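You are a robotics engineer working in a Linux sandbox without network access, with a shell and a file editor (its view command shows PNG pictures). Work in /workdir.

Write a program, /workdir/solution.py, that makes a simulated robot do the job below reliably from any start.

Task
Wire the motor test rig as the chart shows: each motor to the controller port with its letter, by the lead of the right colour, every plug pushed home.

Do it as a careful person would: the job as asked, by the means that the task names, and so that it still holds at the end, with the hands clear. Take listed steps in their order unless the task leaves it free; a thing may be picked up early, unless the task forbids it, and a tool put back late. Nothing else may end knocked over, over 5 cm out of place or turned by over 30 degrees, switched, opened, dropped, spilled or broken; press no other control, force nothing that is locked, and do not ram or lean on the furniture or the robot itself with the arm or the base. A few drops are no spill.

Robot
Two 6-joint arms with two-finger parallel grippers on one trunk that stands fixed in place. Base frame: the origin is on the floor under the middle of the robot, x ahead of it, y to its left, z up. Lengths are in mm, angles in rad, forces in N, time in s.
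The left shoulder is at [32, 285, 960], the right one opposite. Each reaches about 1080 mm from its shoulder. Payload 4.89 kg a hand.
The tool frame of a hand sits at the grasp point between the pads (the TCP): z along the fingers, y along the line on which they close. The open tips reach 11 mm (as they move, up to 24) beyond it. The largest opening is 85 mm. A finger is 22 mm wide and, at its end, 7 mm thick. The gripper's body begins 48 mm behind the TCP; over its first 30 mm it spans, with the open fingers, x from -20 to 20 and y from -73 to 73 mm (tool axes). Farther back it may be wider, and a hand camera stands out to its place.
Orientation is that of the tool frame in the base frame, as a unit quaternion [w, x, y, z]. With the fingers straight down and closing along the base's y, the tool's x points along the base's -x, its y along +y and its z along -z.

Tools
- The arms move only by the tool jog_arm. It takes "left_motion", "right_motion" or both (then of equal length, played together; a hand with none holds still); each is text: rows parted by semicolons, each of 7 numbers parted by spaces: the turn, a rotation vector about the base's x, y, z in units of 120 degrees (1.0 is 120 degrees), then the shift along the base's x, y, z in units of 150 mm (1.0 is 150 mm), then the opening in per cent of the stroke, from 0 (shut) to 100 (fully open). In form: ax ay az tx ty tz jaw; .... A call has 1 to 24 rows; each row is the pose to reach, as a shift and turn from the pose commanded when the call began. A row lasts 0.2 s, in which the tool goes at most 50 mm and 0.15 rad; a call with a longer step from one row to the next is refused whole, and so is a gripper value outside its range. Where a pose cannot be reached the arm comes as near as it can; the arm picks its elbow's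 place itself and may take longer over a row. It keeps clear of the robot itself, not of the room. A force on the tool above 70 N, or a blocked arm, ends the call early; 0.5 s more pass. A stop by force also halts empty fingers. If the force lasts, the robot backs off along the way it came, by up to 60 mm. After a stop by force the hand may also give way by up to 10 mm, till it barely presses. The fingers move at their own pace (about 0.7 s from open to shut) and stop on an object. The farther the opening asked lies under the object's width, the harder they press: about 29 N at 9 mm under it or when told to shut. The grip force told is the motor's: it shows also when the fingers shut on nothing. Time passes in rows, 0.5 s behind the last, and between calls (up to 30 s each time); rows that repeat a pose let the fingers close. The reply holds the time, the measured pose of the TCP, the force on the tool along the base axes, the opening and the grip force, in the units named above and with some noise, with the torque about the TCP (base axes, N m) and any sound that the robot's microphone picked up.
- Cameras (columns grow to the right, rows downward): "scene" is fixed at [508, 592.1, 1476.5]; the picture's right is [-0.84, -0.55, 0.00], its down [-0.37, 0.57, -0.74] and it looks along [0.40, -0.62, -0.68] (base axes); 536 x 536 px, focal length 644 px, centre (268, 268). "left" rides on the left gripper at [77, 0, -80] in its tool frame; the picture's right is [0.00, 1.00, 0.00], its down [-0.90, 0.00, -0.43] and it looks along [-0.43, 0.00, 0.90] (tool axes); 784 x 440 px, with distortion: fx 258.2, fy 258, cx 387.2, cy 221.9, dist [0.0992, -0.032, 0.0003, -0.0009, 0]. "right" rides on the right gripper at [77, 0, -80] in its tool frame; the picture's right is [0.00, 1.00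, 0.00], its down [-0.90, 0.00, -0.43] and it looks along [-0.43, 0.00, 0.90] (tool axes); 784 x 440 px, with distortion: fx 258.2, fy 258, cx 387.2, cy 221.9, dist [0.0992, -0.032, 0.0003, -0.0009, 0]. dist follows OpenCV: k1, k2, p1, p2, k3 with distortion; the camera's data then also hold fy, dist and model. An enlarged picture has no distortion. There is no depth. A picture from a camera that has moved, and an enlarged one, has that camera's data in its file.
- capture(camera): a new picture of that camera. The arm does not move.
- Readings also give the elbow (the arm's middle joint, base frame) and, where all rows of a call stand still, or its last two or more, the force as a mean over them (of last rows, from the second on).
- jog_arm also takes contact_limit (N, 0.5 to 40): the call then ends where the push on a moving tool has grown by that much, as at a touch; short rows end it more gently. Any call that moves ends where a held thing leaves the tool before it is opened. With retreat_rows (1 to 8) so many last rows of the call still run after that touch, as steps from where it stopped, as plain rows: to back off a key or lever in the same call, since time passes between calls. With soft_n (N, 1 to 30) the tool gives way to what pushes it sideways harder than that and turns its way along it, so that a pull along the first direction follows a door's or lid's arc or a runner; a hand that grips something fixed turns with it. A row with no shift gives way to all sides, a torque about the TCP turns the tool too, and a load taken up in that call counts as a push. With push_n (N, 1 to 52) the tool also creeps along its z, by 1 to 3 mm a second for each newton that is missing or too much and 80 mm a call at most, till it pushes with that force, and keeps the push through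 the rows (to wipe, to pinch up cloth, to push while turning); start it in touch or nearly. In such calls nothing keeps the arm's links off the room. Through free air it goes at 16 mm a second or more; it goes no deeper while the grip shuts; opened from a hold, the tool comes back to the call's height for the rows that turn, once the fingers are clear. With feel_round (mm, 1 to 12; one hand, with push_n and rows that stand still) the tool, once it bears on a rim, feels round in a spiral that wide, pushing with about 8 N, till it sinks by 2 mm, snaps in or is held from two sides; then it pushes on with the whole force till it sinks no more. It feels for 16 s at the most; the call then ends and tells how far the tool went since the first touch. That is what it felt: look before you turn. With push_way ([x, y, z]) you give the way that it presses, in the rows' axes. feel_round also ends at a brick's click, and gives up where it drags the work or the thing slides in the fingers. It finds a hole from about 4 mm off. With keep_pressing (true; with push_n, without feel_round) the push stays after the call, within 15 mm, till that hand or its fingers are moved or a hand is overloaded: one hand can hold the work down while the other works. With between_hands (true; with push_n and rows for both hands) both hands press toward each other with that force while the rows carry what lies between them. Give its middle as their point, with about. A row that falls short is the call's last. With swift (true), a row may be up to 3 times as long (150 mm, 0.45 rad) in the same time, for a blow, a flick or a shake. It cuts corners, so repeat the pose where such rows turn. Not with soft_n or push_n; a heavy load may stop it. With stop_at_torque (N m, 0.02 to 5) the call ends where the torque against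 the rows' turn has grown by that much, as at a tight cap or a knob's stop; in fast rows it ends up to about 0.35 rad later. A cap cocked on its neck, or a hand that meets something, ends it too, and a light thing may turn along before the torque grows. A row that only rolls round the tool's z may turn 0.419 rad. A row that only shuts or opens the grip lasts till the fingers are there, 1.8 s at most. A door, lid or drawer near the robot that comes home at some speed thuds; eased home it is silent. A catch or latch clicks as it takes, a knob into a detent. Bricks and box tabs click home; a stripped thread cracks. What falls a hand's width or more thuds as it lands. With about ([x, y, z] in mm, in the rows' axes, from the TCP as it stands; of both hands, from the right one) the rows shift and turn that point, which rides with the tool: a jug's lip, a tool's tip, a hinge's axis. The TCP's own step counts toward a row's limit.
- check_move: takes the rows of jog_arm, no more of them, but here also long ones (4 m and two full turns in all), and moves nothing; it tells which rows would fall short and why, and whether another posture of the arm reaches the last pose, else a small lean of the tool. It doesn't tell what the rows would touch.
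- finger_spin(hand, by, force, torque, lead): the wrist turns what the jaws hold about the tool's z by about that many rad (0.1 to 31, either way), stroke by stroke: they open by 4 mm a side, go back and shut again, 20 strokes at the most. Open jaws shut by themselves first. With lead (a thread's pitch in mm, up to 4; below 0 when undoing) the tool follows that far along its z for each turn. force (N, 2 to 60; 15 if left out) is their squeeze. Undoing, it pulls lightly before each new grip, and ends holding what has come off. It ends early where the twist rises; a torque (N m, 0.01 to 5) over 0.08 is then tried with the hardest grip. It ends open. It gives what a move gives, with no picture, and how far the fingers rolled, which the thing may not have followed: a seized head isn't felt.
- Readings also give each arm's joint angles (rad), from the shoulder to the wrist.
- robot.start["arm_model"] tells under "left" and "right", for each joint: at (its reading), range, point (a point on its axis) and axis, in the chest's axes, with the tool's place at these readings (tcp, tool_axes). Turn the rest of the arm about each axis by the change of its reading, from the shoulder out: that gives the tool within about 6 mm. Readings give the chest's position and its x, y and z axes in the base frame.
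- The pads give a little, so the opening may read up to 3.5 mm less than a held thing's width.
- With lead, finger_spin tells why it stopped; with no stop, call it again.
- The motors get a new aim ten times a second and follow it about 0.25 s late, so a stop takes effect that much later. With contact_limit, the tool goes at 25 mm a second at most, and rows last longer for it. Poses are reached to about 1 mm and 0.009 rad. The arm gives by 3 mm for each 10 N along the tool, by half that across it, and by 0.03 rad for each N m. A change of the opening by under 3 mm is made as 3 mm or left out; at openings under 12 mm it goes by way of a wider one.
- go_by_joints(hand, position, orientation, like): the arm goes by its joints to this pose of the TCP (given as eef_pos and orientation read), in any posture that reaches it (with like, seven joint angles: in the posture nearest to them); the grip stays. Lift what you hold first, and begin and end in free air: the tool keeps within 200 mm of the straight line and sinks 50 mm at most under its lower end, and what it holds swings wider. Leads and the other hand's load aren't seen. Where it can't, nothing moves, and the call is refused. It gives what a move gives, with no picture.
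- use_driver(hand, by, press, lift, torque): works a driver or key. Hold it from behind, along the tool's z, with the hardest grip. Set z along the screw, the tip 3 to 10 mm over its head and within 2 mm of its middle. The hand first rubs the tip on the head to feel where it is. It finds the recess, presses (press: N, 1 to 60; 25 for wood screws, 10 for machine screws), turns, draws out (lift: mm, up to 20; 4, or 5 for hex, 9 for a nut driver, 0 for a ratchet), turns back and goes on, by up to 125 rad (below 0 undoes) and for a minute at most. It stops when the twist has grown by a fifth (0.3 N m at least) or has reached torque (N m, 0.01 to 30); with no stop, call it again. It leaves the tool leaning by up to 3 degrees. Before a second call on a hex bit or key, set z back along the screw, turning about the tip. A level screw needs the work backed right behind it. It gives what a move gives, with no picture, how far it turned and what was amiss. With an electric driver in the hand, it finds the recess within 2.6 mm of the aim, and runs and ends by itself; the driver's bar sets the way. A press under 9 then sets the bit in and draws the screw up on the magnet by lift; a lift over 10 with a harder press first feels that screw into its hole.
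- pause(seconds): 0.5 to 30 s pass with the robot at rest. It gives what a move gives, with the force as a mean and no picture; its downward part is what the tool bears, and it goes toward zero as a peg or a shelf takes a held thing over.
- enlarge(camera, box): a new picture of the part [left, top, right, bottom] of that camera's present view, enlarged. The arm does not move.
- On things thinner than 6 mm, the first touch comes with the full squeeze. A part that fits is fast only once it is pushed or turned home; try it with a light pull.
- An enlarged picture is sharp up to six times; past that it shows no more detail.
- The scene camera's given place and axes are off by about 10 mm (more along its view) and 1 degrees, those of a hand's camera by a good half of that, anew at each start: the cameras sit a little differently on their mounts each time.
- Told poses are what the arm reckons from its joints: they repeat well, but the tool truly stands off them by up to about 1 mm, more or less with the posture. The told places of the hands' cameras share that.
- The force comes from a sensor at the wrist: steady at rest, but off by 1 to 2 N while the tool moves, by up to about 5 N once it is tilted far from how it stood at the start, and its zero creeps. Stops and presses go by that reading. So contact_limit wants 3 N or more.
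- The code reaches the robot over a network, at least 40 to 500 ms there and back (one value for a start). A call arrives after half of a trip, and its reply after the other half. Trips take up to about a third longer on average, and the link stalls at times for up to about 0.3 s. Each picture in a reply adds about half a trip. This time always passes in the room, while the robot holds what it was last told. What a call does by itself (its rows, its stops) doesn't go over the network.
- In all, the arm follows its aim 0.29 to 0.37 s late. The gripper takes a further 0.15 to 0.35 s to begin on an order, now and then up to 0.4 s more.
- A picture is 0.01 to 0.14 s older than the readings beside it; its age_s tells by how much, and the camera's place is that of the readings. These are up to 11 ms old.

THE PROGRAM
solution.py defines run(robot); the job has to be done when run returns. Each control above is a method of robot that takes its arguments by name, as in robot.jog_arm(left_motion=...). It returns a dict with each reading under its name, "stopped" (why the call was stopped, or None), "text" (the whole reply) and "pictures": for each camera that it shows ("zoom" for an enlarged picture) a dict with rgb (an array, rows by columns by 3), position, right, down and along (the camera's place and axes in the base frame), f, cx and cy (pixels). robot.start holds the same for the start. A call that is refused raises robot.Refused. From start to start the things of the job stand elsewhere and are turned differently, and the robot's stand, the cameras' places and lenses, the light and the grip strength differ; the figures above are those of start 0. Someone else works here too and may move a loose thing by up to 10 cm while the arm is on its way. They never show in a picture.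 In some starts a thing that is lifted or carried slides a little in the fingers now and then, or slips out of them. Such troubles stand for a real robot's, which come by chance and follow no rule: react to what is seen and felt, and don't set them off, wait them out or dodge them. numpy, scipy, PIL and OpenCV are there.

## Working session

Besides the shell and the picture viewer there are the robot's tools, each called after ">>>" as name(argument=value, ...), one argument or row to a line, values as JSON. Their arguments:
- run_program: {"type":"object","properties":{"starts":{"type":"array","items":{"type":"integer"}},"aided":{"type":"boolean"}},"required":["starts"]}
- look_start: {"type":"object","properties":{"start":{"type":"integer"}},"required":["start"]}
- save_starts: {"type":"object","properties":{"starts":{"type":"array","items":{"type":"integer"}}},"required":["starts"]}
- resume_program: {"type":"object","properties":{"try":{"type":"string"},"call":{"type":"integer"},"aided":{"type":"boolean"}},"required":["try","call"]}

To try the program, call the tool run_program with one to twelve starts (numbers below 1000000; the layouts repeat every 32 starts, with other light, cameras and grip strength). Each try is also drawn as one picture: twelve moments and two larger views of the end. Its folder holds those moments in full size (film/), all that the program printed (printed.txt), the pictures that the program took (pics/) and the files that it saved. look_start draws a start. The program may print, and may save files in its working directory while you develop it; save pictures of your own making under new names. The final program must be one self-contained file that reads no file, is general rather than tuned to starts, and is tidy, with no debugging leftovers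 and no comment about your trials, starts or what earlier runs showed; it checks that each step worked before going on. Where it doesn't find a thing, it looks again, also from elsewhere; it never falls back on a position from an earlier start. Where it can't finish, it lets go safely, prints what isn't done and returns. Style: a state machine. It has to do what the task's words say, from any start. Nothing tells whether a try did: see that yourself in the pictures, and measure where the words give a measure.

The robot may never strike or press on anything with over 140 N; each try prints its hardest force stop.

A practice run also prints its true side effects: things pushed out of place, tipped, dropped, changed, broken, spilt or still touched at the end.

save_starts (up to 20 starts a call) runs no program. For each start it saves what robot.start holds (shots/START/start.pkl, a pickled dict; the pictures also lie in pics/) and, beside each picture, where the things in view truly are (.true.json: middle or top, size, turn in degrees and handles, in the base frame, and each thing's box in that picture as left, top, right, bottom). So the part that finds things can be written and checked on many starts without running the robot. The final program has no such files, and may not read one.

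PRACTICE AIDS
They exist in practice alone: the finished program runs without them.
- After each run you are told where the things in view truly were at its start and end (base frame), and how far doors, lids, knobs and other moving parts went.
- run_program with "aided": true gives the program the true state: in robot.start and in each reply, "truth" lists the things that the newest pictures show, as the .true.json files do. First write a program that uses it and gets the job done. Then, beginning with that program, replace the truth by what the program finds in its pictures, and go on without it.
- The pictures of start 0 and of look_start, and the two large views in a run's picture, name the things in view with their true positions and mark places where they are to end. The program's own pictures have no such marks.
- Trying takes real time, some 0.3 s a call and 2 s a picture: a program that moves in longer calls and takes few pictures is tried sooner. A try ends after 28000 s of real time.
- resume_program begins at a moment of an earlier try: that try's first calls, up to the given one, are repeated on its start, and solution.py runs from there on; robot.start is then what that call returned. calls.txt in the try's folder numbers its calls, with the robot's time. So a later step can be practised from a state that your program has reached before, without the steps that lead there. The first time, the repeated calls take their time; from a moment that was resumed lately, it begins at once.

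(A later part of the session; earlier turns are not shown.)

```bash
cd /workdir && sed -n 470,911p src/h_job.py
```

```text
        else:
            hands.move(hand, back, speed=100.0)

    def take_hanging(self, hand, expected, viewpoints, distance, reach, grips):
        """Take a hanging plug by its narrow faces; the other hand swings it round if it faces the wrong way."""
        hands, room, holder, gap = self.hands, self.room, OTHER[hand], PLUG_WIDE + 20
        hands.opening[hand] = 60.0
        for _ in range(3):
            tru(self, "before draw")  #dbg
            # A plug at rest may hang askew; drawn up a little, it falls into line under its cord.
            for _ in range(2):
                hands.move(holder, hands.aim[holder].shifted(DRAW * Z / 2), speed=20.0, rest=2)
                tru(self, "drawn")  #dbg
            fit, sightings = self.sight_plug(hand, expected.shifted(DRAW * Z), viewpoints, distance, reach)
            found = self.free_grip(hand, fit.plug, grips, gap, room.other_arm(hand))
            if found:
                return self.grasp_plug(hand, fit._replace(plug=found[0]), sightings, found[1], PLUG_WIDE, gap)

            def swung(pose, spin, shift):
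                return pose.turned(Z * spin * DEG, fit.plug.p).shifted(shift)

            def allowed(swing):
                top = swung(hands.aim[holder], *swing)
                return ease(holder, top) > 0.08 and room.clearance(holder, top) > 30 and all(
                    self.free_grip(hand, swung(fit.plug, swing[0] + stray, swing[1]), grips, gap,
                                   arm_balls(holder, top, hands.gap(holder)), 5.0) for stray in (0, -12, 12))

            shifts = [np.array(v) for v in itertools.product((0, -50), (0, -50), (0, 50))]
            swing = first_of([(abs(spin) + 0.3 * norm(v), (spin, v)) for spin in range(-105, 106, 15) for v in shifts],
                             allowed)
            print("swing", swing)  #dbg
            room.travel(hand, room.home(hand))
            room.travel(holder, swung(hands.aim[holder], *swing), speed=120.0)
            expected = swung(fit.plug, *swing)
        raise Setback(f"the {self.colour} plug does not hang so that it can be taken")

    def take_first(self):
        """The left hand takes the plug that hangs from the right one."""
        top = self.hands.aim["right"]
        ahead = azimuth(-top.R[:, 0])
        self.take_hanging("left", curling(top.p - 40 * heading(ahead) - 195 * Z, ahead, -12 * DEG),
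                          [(-70, 32), (-10, 30), (-45, 25), (-100, 30), (15, 25)], 270, 36,
                          [plug_grip(slant * DEG, Y) for slant in (42, 37)])
        return self.let_hang

    def let_hang(self):
        """The right hand lets go, and the left one holds the lead out with the other plug hanging."""
        hands, room, rig = self.hands, self.room, self.rig
        aside = min(rig.p[1] - 280, 10)
        options = [(abs(tilt - 50) + 0.3 * abs(x - 50) + 0.1 * abs(y - aside),
                    curling([rig.p[0] + x, y, rig.p[2] + 430], 150 * DEG, tilt * DEG) @ self.held["left"].inverse())
                   for tilt in (50, 58, 66) for x in (50, 35, 20) for y in (aside, aside + 30)]
        hang = first_of(options, lambda pose: ease("left", pose) > 0.2)
        if hands.holds("right"):
            span = norm(hands.aim["right"].to_world(TIP * Z) - (hands.aim["left"] @ self.held["left"]).p)
            # The cord between the hands must stay slack.
            share = min(1.0, span / 175)
            options = [(lean + far, Pose(hang.p - share * np.array([45, far, 130]), crosswise(lean * DEG)))
                       for lean in (30, 40, 50) for far in (120, 140, 160)]
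            room.together(hang, first_of(options, lambda pose: room.pair_clearance(hang, pose) > 10), speed=120.0)
            hands.jaws("right", 45.0)
            self.held.pop("right", None)
            hands.move("right", hands.aim["right"].shifted([-30, -70, 30]))
        else:
            room.travel("left", hang, speed=120.0)
        return self.pinch_second

    def pinch_second(self):
        """The right hand takes the hanging plug by its nose, and leaves the body free for the left one."""
        top = self.hands.aim["left"] @ self.held["left"]
        toward = azimuth(top.R[:, 0])
        self.take_hanging("right", curling(top.p + 65 * heading(toward) - 235 * Z, toward + math.pi, -8 * DEG),
                          [(50, 24), (-15, 24), (90, 26), (20, 30), (70, 35)], 300, 45,
                          [nose_grip(slant * DEG) for slant in (12, 17, 22)])
        return self.plug_motor

    # ------------------------------------------------------------ into the sockets

    def seat(self, socket, height=0.0):
        """The left tool's pose with its plug so high over a socket: by ports from the front, by motors from the left."""
        poses = [self.rig @ Pose(SOCKETS[socket] + height * Z, axes(-Z, side * X)) @ self.held["left"].inverse()
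                 for side in (-1, 1)]
        return max(poses, key=lambda pose: pose.R[:, 2] @ self.rig.R @ (X if socket < 5 else -Y))

    def offer_pose(self, left_poses):
        """Where the right hand holds the second plug nose down, ahead of the rig, while the left one is at these poses."""
        held, room, motor = self.held["right"], self.room, self.wiring[self.colour][1]
        options = []
        for toward, lean, roll in itertools.product(range(40, 121, 10), (68, 76, 84, 92), (0, math.pi)):
            R = leaning(toward * DEG, lean * DEG) @ turn(Z * roll) @ held.R
            tilt, spin = math.acos(np.clip(-R[2, 2], -1, 1)) / DEG, wrap(azimuth(R[:, 0]) / DEG + 10, 180)
            options += [(abs(ahead + 70) + abs(aside + 110) + abs(spin) + 2 * max(0, tilt - 12) + lean,
                         Pose(self.rig.to_world([ahead, SOCKETS[motor, 1] + aside, 105]), R) @ held.inverse())
                        for ahead in (-70, -90, -110) for aside in (-110, -140, -80) if tilt < 45 and abs(spin) < 45]

        def allowed(pose):
            plug = pose @ held
            take = plug @ plug_grip(48 * DEG, -X * np.sign(plug.R[0, 0]))
            return (all(room.pair_clearance(left, pose.shifted(rise * Z)) > 8 for left, rise in left_poses)
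                    and all(ease("left", p) > 0.08 and room.clearance("left", p, 30) > 10 for p in (take, take.backed(50))))

        return first_of(options, allowed)

    def check_rig(self, socket):
        """Bring the rig's frame up to date from where the left hand is, and from beside that if need be."""
        hands, steady = self.hands, False
        for shift, width in ((None, 300), ([-25, 25, 15], 450), ([0, -40, 0], 450)):
            if shift is not None:
                hands.move("left", hands.aim["left"].shifted(shift), rest=2)
            view = hands.look("left", self.rig.to_world(SOCKETS[socket]), width)
            rig, seen = track_rig(view, self.rig, self.filled)
            print("rig", rig.p - self.rig.p, (azimuth(rig.R[:, 0]) - self.yaw) / DEG, np.array(seen))  #dbg
            moved, self.room.rig = norm(rig.p - self.rig.p), rig
            if socket in seen and moved < 8:
                return
            steady = moved < 8 and (steady or len(seen) >= 3)
        if not steady:
            raise Setback("the rig's sockets are not to be seen")

    def check_grip(self):
        """See how far the plug has slid in the left fingers."""
        hands = self.hands
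        tool = hands.measured("left")
        plug = tool @ self.held["left"]
        view = hands.look("left", plug.to_world(PLUG_MIDDLE + 5 * Z), 60, past_fingers=False)
        far = slide(Sighting(view, self.colour, plug.p, finger_boxes(tool, hands.gap("left"))), plug, tool.R[:, 1])
        print("slide", far)  #dbg
        self.held["left"] = self.held["left"].backed(-far)

    def height(self, socket):
        """How far the left hand is above where it would hold its plug home in a socket."""
        return (self.hands.measured("left").p - self.seat(socket).p)[2]

    def press(self, socket, *forces, **options):
        """Push the left hand's plug down with one force after another. Returns whether it snapped home."""
        hands = self.hands
        start = hands.measured("left").p
        for force in forces:
            hands.play({"left": [hands.aim["left"]] * 3}, push_n=force, push_way=[0, 0, -1], **options)
            print("pushed", force, options, self.rig.to_local((hands.measured("left") @ self.held["left"]).p) - SOCKETS[socket], hands.force("left"), said(self)[:2])  #dbg
            if hands.heard("snap"):
                self.filled[socket] = self.colour
            skid = norm((hands.measured("left").p - start)[:2])
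            if socket in self.filled or self.height(socket) < -2 or skid > 2.5:
                break
        return socket in self.filled

    def feel_for_slot(self, socket):
        """Feel round on a socket's rim, and set the plug upright again."""
        hands, held = self.hands, self.held["left"]
        if self.press(socket, 3) or self.press(socket, 10, feel_round=5):
            return
        upright, tip = self.seat(socket), (hands.measured("left") @ held).to_world(BLADE * Z)
        hands.move("left", upright.shifted(tip - (upright @ held).to_world(BLADE * Z) + 0.5 * Z), rest=2)
        if hands.heard("snap"):
            self.filled[socket] = self.colour

    def press_shoulders(self, socket):
        """Push a plug that stands in its slot with the finger ends on top of it, on both sides of the cord."""
        hands = self.hands
        hands.jaws("left", hands.gap("left") + 8)
        hands.move("left", self.seat(socket, PLUG_BODY + 4), speed=40.0)
        hands.jaws("left", 6.0)
        self.press(socket, 15, 28, 38, 46)

    def push_home(self, socket):
        """Push the left hand's plug into a socket; only a plug that has entered the slot is pushed hard."""
        self.check_grip()
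        self.hands.settle("left", self.seat(socket, BLADE + 3))
        for attempt in range(4):
            if attempt:
                self.feel_for_slot(socket)
            if socket in self.filled or self.press(socket, 12, 22):
                break
            if self.height(socket) < BLADE - 2:
                if not (self.press(socket, 30, 38) or self.press(socket, 1)):
                    self.press_shoulders(socket)
                break
        if not self.press(socket, 1):
            raise Setback(f"the {self.colour} plug did not snap home")

    def let_go(self, width, way, far):
        """The left hand leaves a plug in its socket."""
        hands = self.hands
        hands.jaws("left", width + 11)
        hands.take_bearings("left")
        del self.held["left"]
        hands.back_out("left", 45 * way)
        hands.back_out("left", first_of(enumerate(far * way - back * X for back in (0, 30, 60, 100)),
                                        lambda shift: ease("left", hands.aim["left"].shifted(shift)) > 0.02))

    def plug_motor(self):
        hands, room = self.hands, self.room
        motor = self.wiring[self.colour][1]
        high = first_of(enumerate(self.seat(motor, 130).shifted(-back * X) for back in (0, 20, 40, 60)),
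                        lambda pose: ease("left", pose) > 0.1)
        room.together(high, self.offer_pose([(high, 50), (self.seat(motor, 25), 0)]).shifted(50 * Z), speed=120.0, rest=2)
        self.check_rig(motor)
        room.together(self.seat(motor, 25), self.offer_pose([(self.seat(motor, 25), 0)]), speed=80.0, rest=1)
        self.push_home(motor)
        self.let_go(PLUG_WIDE, unit(Z - hands.aim["left"].R[:, 2]), 120)
        hands.opening["left"] = 45.0
        hands.move("left", hands.aim["left"].shifted(-200 * X))
        return self.take_second

    def take_second(self):
        """The left hand takes the plug that the right one offers by its broad faces."""
        hands, room, gap = self.hands, self.room, PLUG_THIN + 11
        hands.check_hold("right")
        hands.opening["left"] = 45.0
        fit, sightings = self.sight_plug("left", hands.measured("right") @ self.held["right"],
                                         [(-70, 36), (-10, 36), (-45, 25), (-90, 30), (10, 20)], 250,
                                         12 if hands.gap("right") > PLUG_THIN else 27,
                                         finger_boxes(hands.measured("right"), hands.gap("right")))
        grip = plug_grip(48 * DEG, -X * np.sign(fit.plug.R[0, 0]), 4.5)
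        if not self.free_grip("left", fit.plug, [grip], gap, room.other_arm("left"), -8.0):
            raise Setback(f"the left hand cannot get at the {self.colour} plug")
        self.grasp_plug("left", fit, sightings, grip, PLUG_THIN, gap)
        self.release("right", 28.0)
        room.travel("right", room.home("right"))
        return self.plug_port

    def plug_port(self):
        hands, port = self.hands, self.wiring[self.colour][0]
        high = self.seat(port, 60)
        hands.move("left", high.turned(self.rig.R[:, 1] * 20 * DEG, high.p).shifted(self.rig.R @ [-60, -18, 0]),
                   speed=100.0, rest=2)
        self.check_rig(port)
        hands.move("left", self.seat(port, 18).shifted(-25 * self.rig.R[:, 0]), speed=80.0)
        hands.move("left", self.seat(port, 15), speed=60.0, rest=1)
        self.push_home(port)
        self.todo.remove(self.colour)
        self.let_go(PLUG_THIN, unit(0.45 * Z - hands.aim["left"].R[:, 2]), 110)
        self.room.travel("left", self.room.home("left"))
        return self.choose_lead

    def return_rig(self):
        """Push the shifted rig back with both finger ends against its board."""
        hands, room = self.hands, self.room
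        far, way = -self.rig.to_local(self.stood.p)[1], -self.rig.R[:, 1]
        if far < 18 or self.again("return") > 4:
            self.pinned = None
            return self.choose_lead
        R = leaning(azimuth(way), 8 * DEG)
        low = Pose(self.rig.to_world([50, 146 + 25, 6]) - R @ [-11, 0, 11], R)

        def over(pose):
            return first_of([(back - rise, pose.shifted(rise * Z - back * X)) for rise in (230, 190, 150) for back in (0, 50, 100)],
                            lambda high: ease("left", high) > 0.05)

        hands.opening["left"] = STROKE
        room.travel("left", over(low.shifted(-30 * way)))
        hands.move("left", low.shifted(40 * Z), speed=100.0)
        if not hands.feel("left", low):
            hands.feel("left", low.shifted((25 + far) * way), 32.0)
            room.rig = self.rig.shifted(max(0, (hands.measured("left").p - low.p) @ way - 25) * way)
        hands.move("left", hands.aim["left"].shifted(25 * Z - 50 * way), speed=80.0)
        hands.move("left", over(hands.aim["left"].shifted(-25 * Z)))
        self.look_over([(0, 12)])
        return self.return_rig

    def look_over(self, viewpoints):
        """Bring the rig's frame up to date from above. Returns the sockets that show an empty slot and no plug."""
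        room, plugged, empty = self.room, set(), set()
        for toward, lean in np.radians(viewpoints):
            view = room.look_from("left", self.rig.to_world([30, 0, 70]), self.yaw + toward, lean, 430, 420)
            room.rig, seen = track_rig(view, self.rig, self.filled)
            plugged.update(socket for socket in seen if socket in self.filled)
            empty.update(match_slots(view, find_slots(view), self.rig, 2.5)[0])
            print("look over", np.array(seen), empty, self.stood.to_local(self.rig.p))  #dbg
        room.travel("left", room.home("left"))
        return empty - plugged

    def inspect(self):
        """See that every plug is still in its socket; both hands end clear of the rig."""
        for socket in self.look_over([(0, 12), (-50, 8), (30, 20)]):
            self.filled.pop(socket, None)
        return None

    # ------------------------------------------------------------ setbacks

    def recover(self):
        """Go on from what the hands hold now."""
        hands = self.hands
        hands.wait(0.5)
        hands.wary = bool(self.filled) and self.half_done()
        # A plug that has slipped may have left its cord in the fingers.
        self.held = {hand: plug if hands.holds_fast(hand) else None
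                     for hand, plug in self.held.items() if hands.holds(hand)}
        hands.gripped = {hand: width for hand, width in hands.gripped.items() if hands.holds_fast(hand)}
        if self.again("recover") >= MOST_SETBACKS:
            return self.give_up if self.todo else self.stop
        if not self.wiring:
            return self.find_rig
        for hand in HANDS:
            if not hands.holds(hand):
                self.withdraw(hand)
        if self.held.get("left"):
            low = self.room.clearance("left", hands.aim["left"]) < 25
            if low and hands.feel("left", hands.aim["left"].shifted(22 * Z), 10.0):
                raise Setback(f"the {self.colour} plug is stuck")
            if hands.holds("right"):
                self.withdraw("right")
            if self.again("left") % 3:
                return self.plug_port if self.half_done() else self.let_hang
        elif hands.holds_fast("right") and self.again("right") % 3:
            if self.half_done() and self.held.get("right") or not (self.half_done() or "right" in self.held):
                self.withdraw("left")
                return self.offer_loose if self.half_done() else self.lift_lead
        self.put_away()
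        return self.find_loose if self.half_done() else self.choose_lead if self.filled else self.find_rig

    def half_done(self):
        """Whether the present lead is in its motor and has yet to go into its port."""
        return self.colour in self.todo and self.wiring[self.colour][1] in self.filled

    def find_loose(self):
        """Look for the second plug where it has come to lie, and take the cord behind it with the right hand."""
        hands, room = self.hands, self.room
        motor = self.rig.to_world(SOCKETS[self.wiring[self.colour][1]])
        middle = motor + self.rig.R @ [-100, -30, -20]
        hands.opening["right"] = 60.0
        views = [room.look_from("right", middle, toward * DEG, lean * DEG, 430, 700)
                 for toward, lean in ((20, 5), (75, 28), (-10, 32))]
        places = [place for place in plug_places([Sighting(view, self.colour, middle) for view in views], middle, 220, 0.25)
                  if norm(place - motor) < 310 and -40 < place[2] - self.rig.p[2]
                  and cKDTree(self.rig.to_world(SOCKETS)).query(place)[0] > 15]
        print("places", *[self.rig.to_local(p).round() for p in places[:6]])  #dbg
        for place in places[:3]:
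            with contextlib.suppress(Setback):
                fit, sightings = self.sight_plug("right", Pose(place, axes(-X, Y)).backed(-PLUG_BODY / 2),
                                                 [(20, 8), (75, 30), (-10, 32), (45, 40)], 330, 15, loose=True)
                break
        else:
            raise Setback(f"could not find the loose {self.colour} plug")
        tru(self, "loose", fit.plug)  #dbg
        self.grip_loose(fit.plug, *cord_behind(sightings, fit.plug, 42 + 8 * (self.again("loose") % 3 == 2)))
        return self.offer_loose

    def grip_loose(self, plug, spot, course):
        """The right hand takes a cord at a spot in the air or on something, square to its plug's broad faces."""
        hands, room, gap = self.hands, self.room, 22.0
        wide = turn(cross(plug.R[:, 2], course)) @ plug.R[:, 0]
        options = []
        for side, roll, lean in itertools.product((1, -1), range(0, 360, 15), (0, 15, -15, 30, -30)):
            R = axes(course, Z if abs(course[2]) < 0.95 else X) @ turn(Z * roll * DEG)
            R = axes(R[:, 0], side * course) @ turn(Y * lean * DEG)
            cost = 60 * (1 + R[2, 2]) + 60 * (1 - abs(R[:, 1] @ wide)) + 0.6 * abs(lean) + 15 * (side < 0)
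            if abs(R[:, 1] @ wide) > 0.6:
                options.append((cost, Pose(spot - R @ [0, 0, TIP], R)))
        grip = first_of(options, lambda pose: all(ease("right", p) > 0.05 and room.clearance("right", p, gap) > 0
                                                  for p in (pose.backed(4), pose.backed(70))))
        print("loose", self.rig.to_local(spot), course, desc(plug), desc(grip))  #dbg
        hands.opening["right"] = gap
        room.travel("right", grip.backed(70), rest=1)
        if hands.feel("right", grip.backed(-9)):
            hands.move("right", hands.aim["right"].backed(0.7))
        if not 1.2 < hands.jaws("right", 0.0) < 5.0:
            self.release("right", gap)
            raise Setback(f"the fingers missed the {self.colour} cord")
        self.held["right"] = hands.measured("right").inverse() @ plug
        hands.feel("right", hands.aim["right"].shifted(40 * Z), 6.0)

    def offer_loose(self):
        """Take the second plug to where the left hand can get at it."""
        hands, room = self.hands, self.room
        offer = self.offer_pose([(room.home("left"), 0)])
        if norm(offer.p - hands.aim["right"].p) > 30:
            over = Pose(np.r_[hands.aim["right"].p[:2], offer.p[2]], hands.aim["right"].R)
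            for pose in (over, over.shifted(offer.p - over.p)):
                if ease("right", pose) > 0 and hands.feel("right", pose, 6.0):
                    raise Setback(f"the {self.colour} lead is caught on something")
        room.travel("right", offer, speed=100.0, rest=3)
        peek(self, "offer", 450)  #dbg
        return self.take_second

    def withdraw(self, hand):
        """Open a hand and take it out of the way."""
        hands, room = self.hands, self.room
        if hands.opening[hand] < CORD_OPENING:
            self.release(hand, hands.gap(hand) + 14)
        elif room.clearance(hand, hands.aim[hand], other=room.other_arm(hand)) < 40:
            self.release(hand, hands.opening[hand])
        room.travel(hand, room.home(hand))

    def set_down(self, hand):
        """Take what a hand holds as far down as there is room."""
        hands, room = self.hands, self.room
        other, here = room.other_arm(hand), hands.aim[hand]
        lower = (here.shifted(-drop * Z) for drop in range(15, 460, 15))
        way = list(itertools.takewhile(lambda pose: room.clearance(hand, pose, other=other) > 15, lower))
        if way:
            hands.feel(hand, way[-1])

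    def put_away(self):
        """Put down whatever the hands hold, and take them out of the way."""
        hands = self.hands
        if all(hands.holds(hand) for hand in HANDS):
            self.withdraw("right")
        for hand in HANDS:
            with contextlib.suppress(Setback):
                if hands.holds(hand) and self.colour in self.todo and not self.half_done():
                    self.lay_down(hand)
            if hands.holds(hand):
                self.set_down(hand)
            self.withdraw(hand)

    def give_up(self):
        """Let go of the present lead and go on to the next."""
        with contextlib.suppress(Setback):
            self.put_away()
        self.todo = [colour for colour in self.todo if colour != (self.colour or self.todo[0])]
        return self.choose_lead

    def stop(self):
        if self.rig is not None:
            self.put_away()
        return None

    def report(self):
        if not self.wiring:
            print("Not done: the rig and the chart could not be read.")
        for colour, sockets in self.wiring.items():
            for socket, name in zip(sockets, ("port", "motor")):
                if socket not in self.filled:
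                    print(f"Not done: the {colour} lead is not in its {name}.")


def run(robot):
    job = Job(robot)
    state, setbacks = job.find_rig, 0
    while state is not None:
        try:
            state = state()
        except (Setback, robot.Refused, ValueError, LookupError, cv2.error) as trouble:
            print(f"{state.__name__}: {trouble}")
            setbacks += 1
            if setbacks < 5 * MOST_SETBACKS:
                state = job.recover
            else:
                state = None if state == job.stop else job.stop
    job.report()
```

```bash
cd /workdir && cat src/b_rig.py src/c_chart.py src/d_leads.py
```

```text
# ---------------------------------------------------------------- the rig

BENCH_HEIGHT = 750.0  # first guess; the rig's sockets give the measured one
PORT_PITCH, MOTOR_PITCH, ROW_GAP = 36.0, 57.0, 60.0
PORT_HEIGHT, MOTOR_HEIGHT = 44.0, 68.0
# Socket mouths, ports first, from left to right. Rig frame: on the bench under the middle port, x to the motors.
SOCKETS = np.array([(0, PORT_PITCH * k, PORT_HEIGHT) for k in (2, 1, 0, -1, -2)]
                   + [(ROW_GAP, MOTOR_PITCH * k, MOTOR_HEIGHT) for k in (2, 1, 0, -1, -2)])
MOTOR_GRIP, MOTOR_DEPTH = (69.5, 0, 61), 43.0  # the TCP's place for lifting the rig, and the width there
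RIG_CORNERS = np.array([(x, y, z) for x, z in ((-41, 0), (-41, 12), (45, 70), (100, 66), (112, 42), (112, 0))
                        for y in (-147, 147)])
# Middles and half sizes of the board, the controller, its ports and the motors.
RIG_BOXES = [((35, 0, 5), (76, 146, 5)), ((-10, 0, 17), (25, 100, 17)), ((0, 0, 22), (10, 82, 22)),
             ((72, 0, 31), (26, 138, 31)), ((60, 0, 34), (10, 124, 34))]


def find_slots(view):
    """Pixel middles of the dark, convex holes in bright patches."""
    grey = blur(view.rgb.min(2), 0.7)
    reach = int(view.f / 25) | 1
    bright = (grey > 0.58 * cv2.dilate(grey, np.ones((reach, reach), np.uint8))) & (grey > 40)
    contours, tree = cv2.findContours(bright.astype(np.uint8), cv2.RETR_CCOMP, cv2.CHAIN_APPROX_NONE)
    middles = []
    for contour, links in zip(contours, tree[0] if contours else ()):
        m = cv2.moments(contour)
        size = m["m00"] / view.f ** 2
        if links[3] >= 0 and 1e-4 < size < 8e-3 and m["m00"] > 0.88 * cv2.contourArea(cv2.convexHull(contour)):
            middles.append((m["m10"] / m["m00"], m["m01"] / m["m00"]))
    return np.array(middles).reshape(-1, 2)


def match_slots(view, slots, rig, tolerance):
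    """The sockets that have a slot within tolerance (mm) of where they should show, and those slots."""
    if not len(slots):
        return np.zeros(0, int), slots
    sockets = rig.to_world(SOCKETS)
    apart = np.linalg.norm(view.project(sockets)[:, None] - slots, axis=2) / view.scale(sockets.mean(0))
    seen = np.flatnonzero(apart.min(1) < tolerance)
    return seen, slots[apart.argmin(1)[seen]]


def pair_slots(view, rig):
    """Like match_slots, for a camera or a rig that may be off by some 30 mm."""
    slots = find_slots(view)
    expected = view.project(rig.to_world(SOCKETS))
    scale = view.scale(rig.to_world(SOCKETS.mean(0)))
    shifts = sorted((s - e for s in slots for e in expected if norm(s - e) < 34 * scale), key=norm) or [np.zeros(2)]
    shift = max(shifts, key=lambda d: len(match_slots(view, slots - d, rig, 7)[0]))
    seen, pixels = match_slots(view, slots - shift, rig, 7)
    if len(seen) < 5 or seen.min() > 4 or seen.max() < 5:
        return seen[:0], pixels[:0]
    warp = cv2.estimateAffine2D(pixels + shift, expected[seen], ransacReprojThreshold=2.5 * scale)[0]
    if warp is None:
        return seen[:0], pixels[:0]
    seen, pixels = match_slots(view, slots @ warp[:, :2].T + warp[:, 2], rig, 3)
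    return seen, np.linalg.solve(warp[:, :2], (pixels - warp[:, 2]).T).T


def rig_frame(x):
    return Pose(x[:3], turn(Z * x[3]))


def spot_rig(view):
    """The rig's frame from one picture, or None."""
    slots = find_slots(view)
    best, most = None, 6
    for bench in BENCH_HEIGHT + np.array([0, -25, 25, -50, 50]):
        points = view.on_level(slots, bench + PORT_HEIGHT)
            for steps in (2, 3, 4):
                if abs(norm(a - b) / steps - PORT_PITCH) > 2.5:
                    continue
                for first in range(5 - steps):
                    middle = a + (b - a) * (2 - first) / steps
                    x = np.r_[middle[:2], bench, azimuth(a - b) - math.pi / 2]
                    count = len(match_slots(view, slots, rig_frame(x), 7)[0])
                    if count > most:
                        best, most = x, count
    if best is None:
        return None
    seen, pixels = match_slots(view, slots, rig_frame(best), 7)
    return rig_frame(least_squares(lambda x: (view.project(rig_frame(x).to_world(SOCKETS[seen])) - pixels).ravel(),
                                   best, loss="soft_l1").x)


def calibrate(views, rig):
    """Fit the rig's frame and how the cameras sit on their mounts to pictures (hand, view) of the slots."""
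    matches = [(hand, view, *pair_slots(view, rig)) for hand, view in views]
    matches = [m for m in matches if len(m[2]) >= 5]
    if sum(m[0] == "left" for m in matches) < 3 or sum(m[0] == "right" for m in matches) < 1:
        raise Setback("too few pictures show the rig's sockets")

    def mounts(x):
        return {h: Pose(m[:3], turn(m[3:] / 300)) for h, m in zip(HANDS, x[4:].reshape(2, 6))}

    def misfit(x):
        sockets, mount, out = rig_frame(x).to_world(SOCKETS), mounts(x), []
        for hand, view, seen, pixels in matches:
            view.pose = view.told @ mount[hand]
            out.append((view.project(sockets[seen]) - pixels).ravel() * (1.0 if hand == "left" else 0.3))
        return np.concatenate(out + [0.15 * x[4:]])

    fit = least_squares(misfit, np.r_[rig.p, azimuth(rig.R[:, 0]), np.zeros(12)], loss="soft_l1", x_scale="jac")
    if np.median(np.abs(misfit(fit.x))) > 1.2:
        raise Setback("the pictures of the rig do not agree")
    return rig_frame(fit.x), mounts(fit.x)


def socket_white(views, rig):
    """The colour in which these pictures show the white sockets."""
    rims = rig.to_world(SOCKETS[:, None] + [[0, 6, 0], [0, -6, 0]]).reshape(-1, 3)
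    return np.median(np.vstack([view.sample(rims[view.shows(rims)]) for view in views]), axis=0)


def find_plugs(view, colour, scale):
    """Pixel middles of the patches of a colour that are too thick for a cord."""
    mask = (lead_map(view.rgb, colour, scale) > 0.5).astype(np.uint8)
    return cv2.connectedComponentsWithStats(cv2.morphologyEx(mask, cv2.MORPH_OPEN, disc(3.8 * scale)))[3][1:]


def track_rig(view, rig, plugs):
    """The rig's frame, brought up to date by its empty slots and its plugs (socket: colour); the sockets seen."""
    scale, yaw = view.scale(rig.to_world(SOCKETS.mean(0))), azimuth(rig.R[:, 0])
    pixels = {c: find_plugs(view, c, scale) for c in set(plugs.values())}
    pixels[None] = find_slots(view)
    filled = np.isin(np.arange(len(SOCKETS)), list(plugs))
    marks = SOCKETS + np.outer(filled, Z) * PLUG_BODY / 2
    found = np.full((len(marks), 1 + max(map(len, pixels.values())), 3), 1e6)
    for k, mark in enumerate(marks):
        points = view.on_level(pixels[plugs.get(k)], rig.p[2] + mark[2])
        found[k, :len(points)] = points

    def pairs(x):
        apart = np.linalg.norm(found - rig_frame(x).to_world(marks)[:, None], axis=2)
        seen = np.flatnonzero(apart.min(1) < 4.5)
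        return seen, found[seen, apart.argmin(1)[seen]]

    def merit(x):
        moved = norm(x[:3] - rig.p) + 100 * abs(x[3] - yaw)
        return len(pairs(x)[0]) - moved / 150 - 1.1 * (moved > 12)

    guesses = [np.r_[rig.p, yaw]]
    for k, spin in itertools.product(range(len(marks)), np.arange(-30, 31, 2) * DEG):
        origins = found[k] - turn(Z * (yaw + spin)) @ marks[k]
        guesses += [np.r_[origin, yaw + spin] for origin in origins if norm(origin - rig.p) < 140]
    best = max(guesses, key=merit)
    seen, points = pairs(best)

    def flat(v):
        return rig_frame([*v[:2], rig.p[2], v[2]])

    def misfit(v):
        # A plug's middle is known far less well than a slot's.
        apart = (flat(v).to_world(marks[seen]) - points) * np.where(filled[seen], 0.1, 1.0)[:, None]
        return np.r_[apart.ravel(), (v - best[[0, 1, 3]]) * [0.15, 0.15, 20]]

    return flat(least_squares(misfit, best[[0, 1, 3]], loss="soft_l1", x_scale=[1, 1, 0.01]).x), list(seen)


# ---------------------------------------------------------------- letters and the chart

STROKES = {"X": [(0, 0, 1, 1), (1, 0, 0, 1)],
           "Y": [(0, 0, .5, .55), (1, 0, .5, .55), (.5, .55, .5, 1)],
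           "Z": [(0, 0, 1, 0), (1, .05, 0, .95), (0, 1, 1, 1)],
           "E": [(0, 0, 0, 1), (0, 0, 1, 0), (0, .5, .9, .5), (0, 1, 1, 1)],
           "F": [(0, 0, 0, 1), (0, 0, 1, 0), (0, .52, .9, .52)]}
LETTERS = list(STROKES)
COLOURS = {"red": (.8, .11, .12), "green": (.19, .57, .24), "blue": (.12, .29, .78), "yellow": (.97, .82, .17),
           "white": (1, 1, 1)}
TILE_SPAN, TILE_PITCH = 300.0, 42.3  # between the chart's two columns of letter tiles, and between its rows
CHART_SHEET = (Pose([0, -37, 0], np.eye(3)), (212, 152, 5))  # its middle and half size, in the chart's frame


def glyph_vector(mask):
    cut = mask[rows.min():rows.max() + 1, columns.min():columns.max() + 1].astype(np.float32)
    small = blur(cv2.resize(cut, (20, 20), interpolation=cv2.INTER_AREA), 1.0)
    return unit(small.ravel() - small.mean())


def letter_scores(ink):
    """How well the main mark in an upright patch (ink is high) fits each letter."""
    rows, columns = ink.shape
    core = ink[rows // 5:-rows // 5, columns // 5:-columns // 5]
    labels, count = ndimage.label(ink > np.mean(np.percentile(core, [8, 92])))
    inner = labels[rows // 4:-rows // 4, columns // 4:-columns // 4]
    if not count or not inner.any():
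        return np.zeros(len(LETTERS))
    mark = glyph_vector(labels == np.bincount(inner[inner > 0]).argmax())
    scores = []
    for letter in LETTERS:
        fits = []
        for width in (34, 60):
            drawn = np.zeros((100, 100), np.uint8)
            for x0, y0, x1, y1 in STROKES[letter]:
                cv2.line(drawn, (int(15 + x0 * width), int(15 + y0 * 70)), (int(15 + x1 * width), int(15 + y1 * 70)), 1, 14)
            fits.append(glyph_vector(drawn) @ mark)
        scores.append(max(fits))
    return np.array(scores)


def assign(scores, names, least, what):
    """Give each row of scores its own name; every one has to be a clear reading."""
    rows, columns = linear_sum_assignment(-scores)
    if scores[rows, columns].min() < least or np.sum(scores.argmax(1) != columns) > 1:
        raise Setback(f"could not read {what}")
    return [names[c] for c in columns]


def read_rig(views, rig):
    """The letters of the five ports and of the five motors, from left to right."""
    right, back = -rig.R[:, 1], rig.R[:, 0]
    ports, motors = np.zeros((2, len(views), 5, len(LETTERS)))
    for (n, view), k in itertools.product(enumerate(views), range(5)):
        patch = sheet(rig.to_world(SOCKETS[k] + [-20, 0, -9]), right, -back, 17, 19, 0.3)
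        if view.shows(patch).all():
            ports[n, k] = letter_scores(view.sample(patch).mean(2))
        patch = sheet(rig.to_world(SOCKETS[5 + k] + [-12, 0, -32]), right, -Z, 19, 19, 0.3)
        if view.shows(patch).all() and (view.pose.p - patch[0, 0]) @ back < -60:
            motors[n, k] = letter_scores(-view.sample(patch).mean(2))
    return (assign(ports.max(0), LETTERS, 0.5, "the ports' letters"),
            assign(motors.max(0), LETTERS, 0.5, "the motors' letters"))


def find_tiles(view):
    """Pixel middles of the chart's letter tiles as five rows (top first) of two (left first)."""
    rgb = blur(view.rgb, 0.8)
    paper = cv2.dilate(rgb.mean(2), np.ones((61, 61), np.uint8))
    dark = (rgb.max(2) + np.ptp(rgb, axis=2) < 0.55 * paper).astype(np.uint8)
    contours, tree = cv2.findContours(cv2.morphologyEx(dark, cv2.MORPH_OPEN, disc(1)), cv2.RETR_CCOMP,
                                      cv2.CHAIN_APPROX_NONE)
    tiles = []
    for contour, links in zip(contours, tree[0] if contours else ()):
        m = cv2.moments(contour)
        if links[3] < 0 <= links[2] and 1e-3 < m["m00"] / view.f ** 2 < 5e-2:
            sides = cv2.minAreaRect(contour)[1]
            if m["m00"] > 0.7 * sides[0] * sides[1] and max(sides) < 2.6 * min(sides):
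                tiles.append((m["m10"] / m["m00"], m["m01"] / m["m00"]))
    tiles, columns = np.array(tiles).reshape(-1, 2), []
    height = view.rays(tiles)[:, 2] / np.linalg.norm(view.rays(tiles), axis=1)
    for top, bottom in itertools.permutations(range(len(tiles)), 2):
        line = tiles[bottom] - tiles[top]
        share = (tiles - tiles[top]) @ line / (line @ line)
        off = np.linalg.norm(tiles - tiles[top] - share[:, None] * line, axis=1)
        on = np.flatnonzero((off < 0.03 * norm(line)) & (share > -0.01) & (share < 1.01))
        if height[top] > height[bottom] and len(on) == 5 and np.abs(np.diff(np.sort(share[on])) - 0.25).max() < 0.09:
            columns.append(tiles[on[np.argsort(share[on])]])
    if len(columns) != 2:
        raise Setback("could not find the chart")
    if cross(view.rays(columns[0][2]), view.rays(columns[1][2]))[2] > 0:
        columns.reverse()
    return np.stack(columns, axis=1)


def read_chart(view):
    """The lead colour for each letter, and the chart's frame (x right, y down the sheet)."""
    pixels = find_tiles(view)
    tiles = np.array([[(side * TILE_SPAN / 2, row * TILE_PITCH, 0) for side in (-1, 1)] for row in range(-2, 3)])
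    lens = np.array([[view.f, 0, view.centre[0]], [0, view.f, view.centre[1]], [0, 0, 1]])
    _, rotvec, shift = cv2.solvePnP(tiles.reshape(-1, 3), pixels.reshape(-1, 2), lens, None)
    chart = view.pose @ Pose(shift.ravel(), turn(rotvec))
    right, down = chart.R[:, 0], chart.R[:, 1]
    letters, colours = [], []
    for row in tiles:
        letters.append(np.mean([letter_scores(view.sample(sheet(tile, right, down, 30, 35, 0.5)).mean(2))
                                for tile in chart.to_world(row)], axis=0))
        band = np.median(view.sample(sheet(chart.to_world(row.mean(0)), right, down, 220, 36, 1.5)), axis=1)
        tints = band / np.percentile(band, 90, axis=0)
        stripe = tints[np.argsort(np.ptp(tints, axis=1))[-4:]].mean(0)
        colours.append([unit(stripe) @ unit(c) for c in COLOURS.values()])
    return dict(zip(assign(np.array(letters), LETTERS, 0.5, "the chart's letters"),
                    assign(np.array(colours), list(COLOURS), 0.9, "the chart's colours"))), chart


# ---------------------------------------------------------------- leads on the bench

def hue_gap(rgb, colour):
    """Angle between each pixel's colour and a given one."""
    length = np.linalg.norm(rgb, axis=-1) + 1e-3
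    return np.arccos(np.clip(rgb @ unit(colour).astype(np.float32) / length, -1, 1))


def ground(level, scale):
    """The median of a 0..1 image over some 50 mm round each pixel."""
    shrink = min(1.0, 0.5 / scale)
    small = cv2.resize(np.clip(level, 0, 1) * 255, None, fx=shrink, fy=shrink, interpolation=cv2.INTER_AREA)
    small = cv2.medianBlur(small.astype(np.uint8), max(3, int(50 * scale * shrink) | 1))
    return cv2.resize(small.astype(np.float32) / 255, level.shape[::-1])


def lead_map(rgb, colour, scale):
    """How much each pixel looks like a slim thing of this colour (0..1), at scale pixels per mm."""
    rgb = blur(rgb, max(0.6, 0.4 * scale))
    gap = hue_gap(rgb, COLOURS[colour])
    if colour == "white":
        level = rgb.min(2) / (1.3 * WHITE) / (1 + (gap / (7 * DEG)) ** 2)
        return np.clip(np.log((level + 0.02) / np.maximum(ground(level, scale) + 0.02, 0.18)) / 0.7, 0, 1)
    level = np.clip(rgb.max(2) / (0.1 * WHITE) - 0.6, 0, 1) / (1 + (gap / (11 * DEG)) ** 4)
    return np.clip(level - ground(level, scale), 0, 1)


FAR = 170  # no point of a cord is farther from a plug


def spread(seeds, mask):
    """Distance in pixels from the seeds, measured inside the mask."""
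    distance = np.where(seeds, 0, FAR).astype(np.float32)
    reached = seeds.astype(np.uint8)
    for step in range(1, FAR):
        grown = cv2.dilate(reached, disc(1) if step % 3 else None) & mask
        distance[(grown > 0) & (reached == 0)] = step
        reached |= grown
    return distance


# Points along a cord; there, its azimuth toward the nearer plug, its straightness and its length to that plug;
# whether part of the lead is under the rig; how much it looks like a whole lead.
Lead = collections.namedtuple("Lead", "spots courses straight from_plug pinned score")


class BenchMap:
    """The bench from straight above, one pixel a mm, made from one picture."""

    def __init__(self, view, centre, rig, chart):
        self.points = sheet(np.r_[centre[:2], rig.p[2] + 2], -Y, -X, 720, 520, 1.0)
        rgb, self.seen = view.sample(self.points), view.shows(self.points)
        outline = self.cells(view.on_level(view.project(rig.to_world(RIG_CORNERS)), rig.p[2]))
        self.rig = cv2.fillConvexPoly(np.zeros(self.seen.shape, np.uint8), cv2.convexHull(outline.astype(np.int32)), 1)
        paper = chart @ CHART_SHEET[0]
        eye = paper.to_local(view.pose.p)
        enter, leave = crossing(eye, paper.to_local(self.points) - eye, np.add(CHART_SHEET[1], 3))
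        self.seen &= (self.rig == 0) & ((enter > leave) | (leave < 0))
        plain = self.seen & (hue_gap(rgb, COLOURS["white"]) < 12 * DEG)
        if plain.sum() < 2000:
            raise Setback("the picture does not show the bench")
        bench = np.median(rgb[plain], axis=0)
        rgb[~self.seen] = bench
        self.maps = {c: lead_map(rgb, c, 1.0) for c in COLOURS}
        self.masks = {c: (m > 0.5).astype(np.uint8) for c, m in self.maps.items()}
        leads = np.maximum.reduce(list(self.masks.values()))
        outside, inside = (cv2.distanceTransform(mask, cv2.DIST_L2, 5) for mask in (1 - leads, leads))
        self.free = np.where(leads, 0.5 - inside, outside - 0.5)  # mm to the nearest lead
        rgb = blur(rgb, 2.0)
        floor = (rgb @ [1.0, -1.25, 0] > 0) & self.seen
        beyond = floor.sum(1) > np.maximum(0.55 * self.seen.sum(1), 40)
        self.edge = self.points[beyond, 0, 0].max(initial=0.0)
        self.bare = self.seen & (hue_gap(rgb, bench) < 8 * DEG) & (rgb.max(2) > 0.4 * bench.max()) & (self.free > 1)

    def cells(self, points):
        """Column and row of points on the bench."""
        return (self.points[0, 0, :2] - np.asarray(points)[..., :2])[..., ::-1]

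    def lead(self, colour):
        """The lead of a colour, or None if nothing in view looks like it."""
        own = cv2.morphologyEx(self.masks[colour], cv2.MORPH_CLOSE, disc(1))
        others = np.maximum.reduce([m for c, m in self.masks.items() if c != colour])
        joined = own | cv2.dilate(others, disc(2)) & cv2.morphologyEx(cv2.dilate(own, disc(2)), cv2.MORPH_CLOSE, disc(9))
        thickness = cv2.distanceTransform(own, cv2.DIST_L2, 5)
        plugs = cv2.morphologyEx(own, cv2.MORPH_OPEN, disc(5))
        level = blur(self.maps[colour], 1.5)
        gy, gx = np.gradient(level)
        xx, yy, xy = blur(gx * gx, 4), blur(gy * gy, 4), blur(gx * gy, 4)
        across = 0.5 * np.arctan2(2 * xy, xx - yy)
        straight = np.hypot(xx - yy, 2 * xy) / (xx + yy + 1e-6)
        cell = np.stack(np.meshgrid(np.arange(own.shape[1]), np.arange(own.shape[0])), -1)
        step = np.stack([np.cos(across), np.sin(across)], -1)
        cord = ((level >= sample(level, cell + step)) & (level >= sample(level, cell - step)) & (straight > 0.5)
                & (thickness > 0.9) & (cv2.dilate(plugs, disc(3)) == 0))
        white = colour == "white"  # as are the bench's edge and much else in the room
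        cord &= self.points[..., 0] > (self.edge + 7) * white
        labels, count = ndimage.label(joined | cv2.dilate(self.rig, disc(3)), np.ones((3, 3)))
        length, bulk = (np.bincount(labels[m > 0], minlength=count + 1) for m in (cord, plugs))
        score = np.minimum(length, 280) - 0.3 * np.abs(bulk - 600) - 1000 * (bulk < 120)
        score[0] = -np.inf
        best = score.argmax()
        pinned = bool(np.any(labels[self.rig > 0] == best))
        if score[best] < -30 or length[best] < (25 if pinned and not white else 70):
            return None
        whole = (labels == best) & joined
        rows, columns = np.nonzero(whole)
        cut = np.s_[rows.min():rows.max() + 1, columns.min():columns.max() + 1]
        from_plug = np.zeros(own.shape)
        from_plug[cut] = spread(plugs[cut] & whole[cut], whole[cut])
        cord &= (whole > 0) & (from_plug < FAR)
        spots, distance = self.points[cord], from_plug[cord]
        courses = -across[cord]
        apart = spots[None] - spots[:, None]
        ahead = apart[..., 0] * np.cos(courses)[:, None] + apart[..., 1] * np.sin(courses)[:, None]
        rising = np.sum(ahead * (distance - distance[:, None]) * (np.linalg.norm(apart, axis=2) < 8), axis=1) > 0
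        return Lead(spots, wrap(courses + math.pi * rising), straight[cord], distance, pinned, score[best])

    def unfit(self, colour, later):
        """How bad each pixel is as a place for the lead of a colour; it may lie on leads that are taken later."""
        own, beneath = (cv2.dilate(np.maximum.reduce([self.masks[c] for c in colours]), disc(7)) > 0
                        for colours in ([colour], [colour, *later]))
        taken = cv2.dilate(np.where(self.bare | own, 0, np.where(beneath, 0.25, 1)).astype(np.float32), disc(5))
        return taken + np.float32(4) * ((cv2.dilate(self.rig, disc(20)) > 0) | (self.points[..., 0] < self.edge + 20))

    def crowding(self, middle, course, width):
        """How much leads are in the way of fingers set down round a point: under them, or more than one between them."""
        across = heading(course + math.pi / 2)
        free = sample(self.free, self.cells(sheet(middle + 0.5 * across, across, heading(course), 30, width, 1.0)))
        room = min(free[:, :8].min(), free[:, -8:].min())
        return 20 * max(0, 4 - room) ** 2 + 2000 * max(0, np.mean(free[:, 8:-8] < 0) - 0.42)

    def crossed(self, colour, spot, course, length):
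        """Whether another lead crosses the cord between a spot and its plug."""
        cells = self.cells(spot + np.arange(0, length + 15, 2.0)[:, None] * heading(course))
        return any(np.sum(sample(mask, cells)) > 1 for c, mask in self.masks.items() if c not in (colour, "white"))


def hooked_lead(views, colour, others, points, level):
    """Those of the points that lie on another lead which hangs on the lead of this colour; the bench is at level."""
    scales = [view.scale(points.mean(0)) for view in views]
    maps = {c: [cv2.dilate(lead_map(view.rgb, c, scale), disc(2 * scale)) for view, scale in zip(views, scales)]
            for c in (colour, *others)}

    def aloft(tints):
        found = points
        for view, tint in zip(views, tints):
            found = found[view.shows(found) & (view.sample(found, tint) > 0.5)]
        for (view, _), (other, tint) in itertools.permutations(zip(views, tints), 2):
            below = view.on_level(view.project(found), level)
            found = found[~other.shows(below) | (other.sample(below, cv2.dilate(tint, disc(2))) < 0.3)]
        return found

    own, hooked = aloft(maps[colour]), points[:0]
    for c in others if len(own) else ():
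        found = aloft([tint * (1 - mine) for tint, mine in zip(maps[c], maps[colour])])
        apart = cKDTree(own).query(found)[0]
        if len(found) > 20: print("  aloft", c, len(own), len(found), np.sum(apart < 25), np.sum(apart < 60))  #dbg
        if np.sum(apart < 25) > 12 and len(found) > max(70, len(hooked)):
            hooked = found
    return hooked
```

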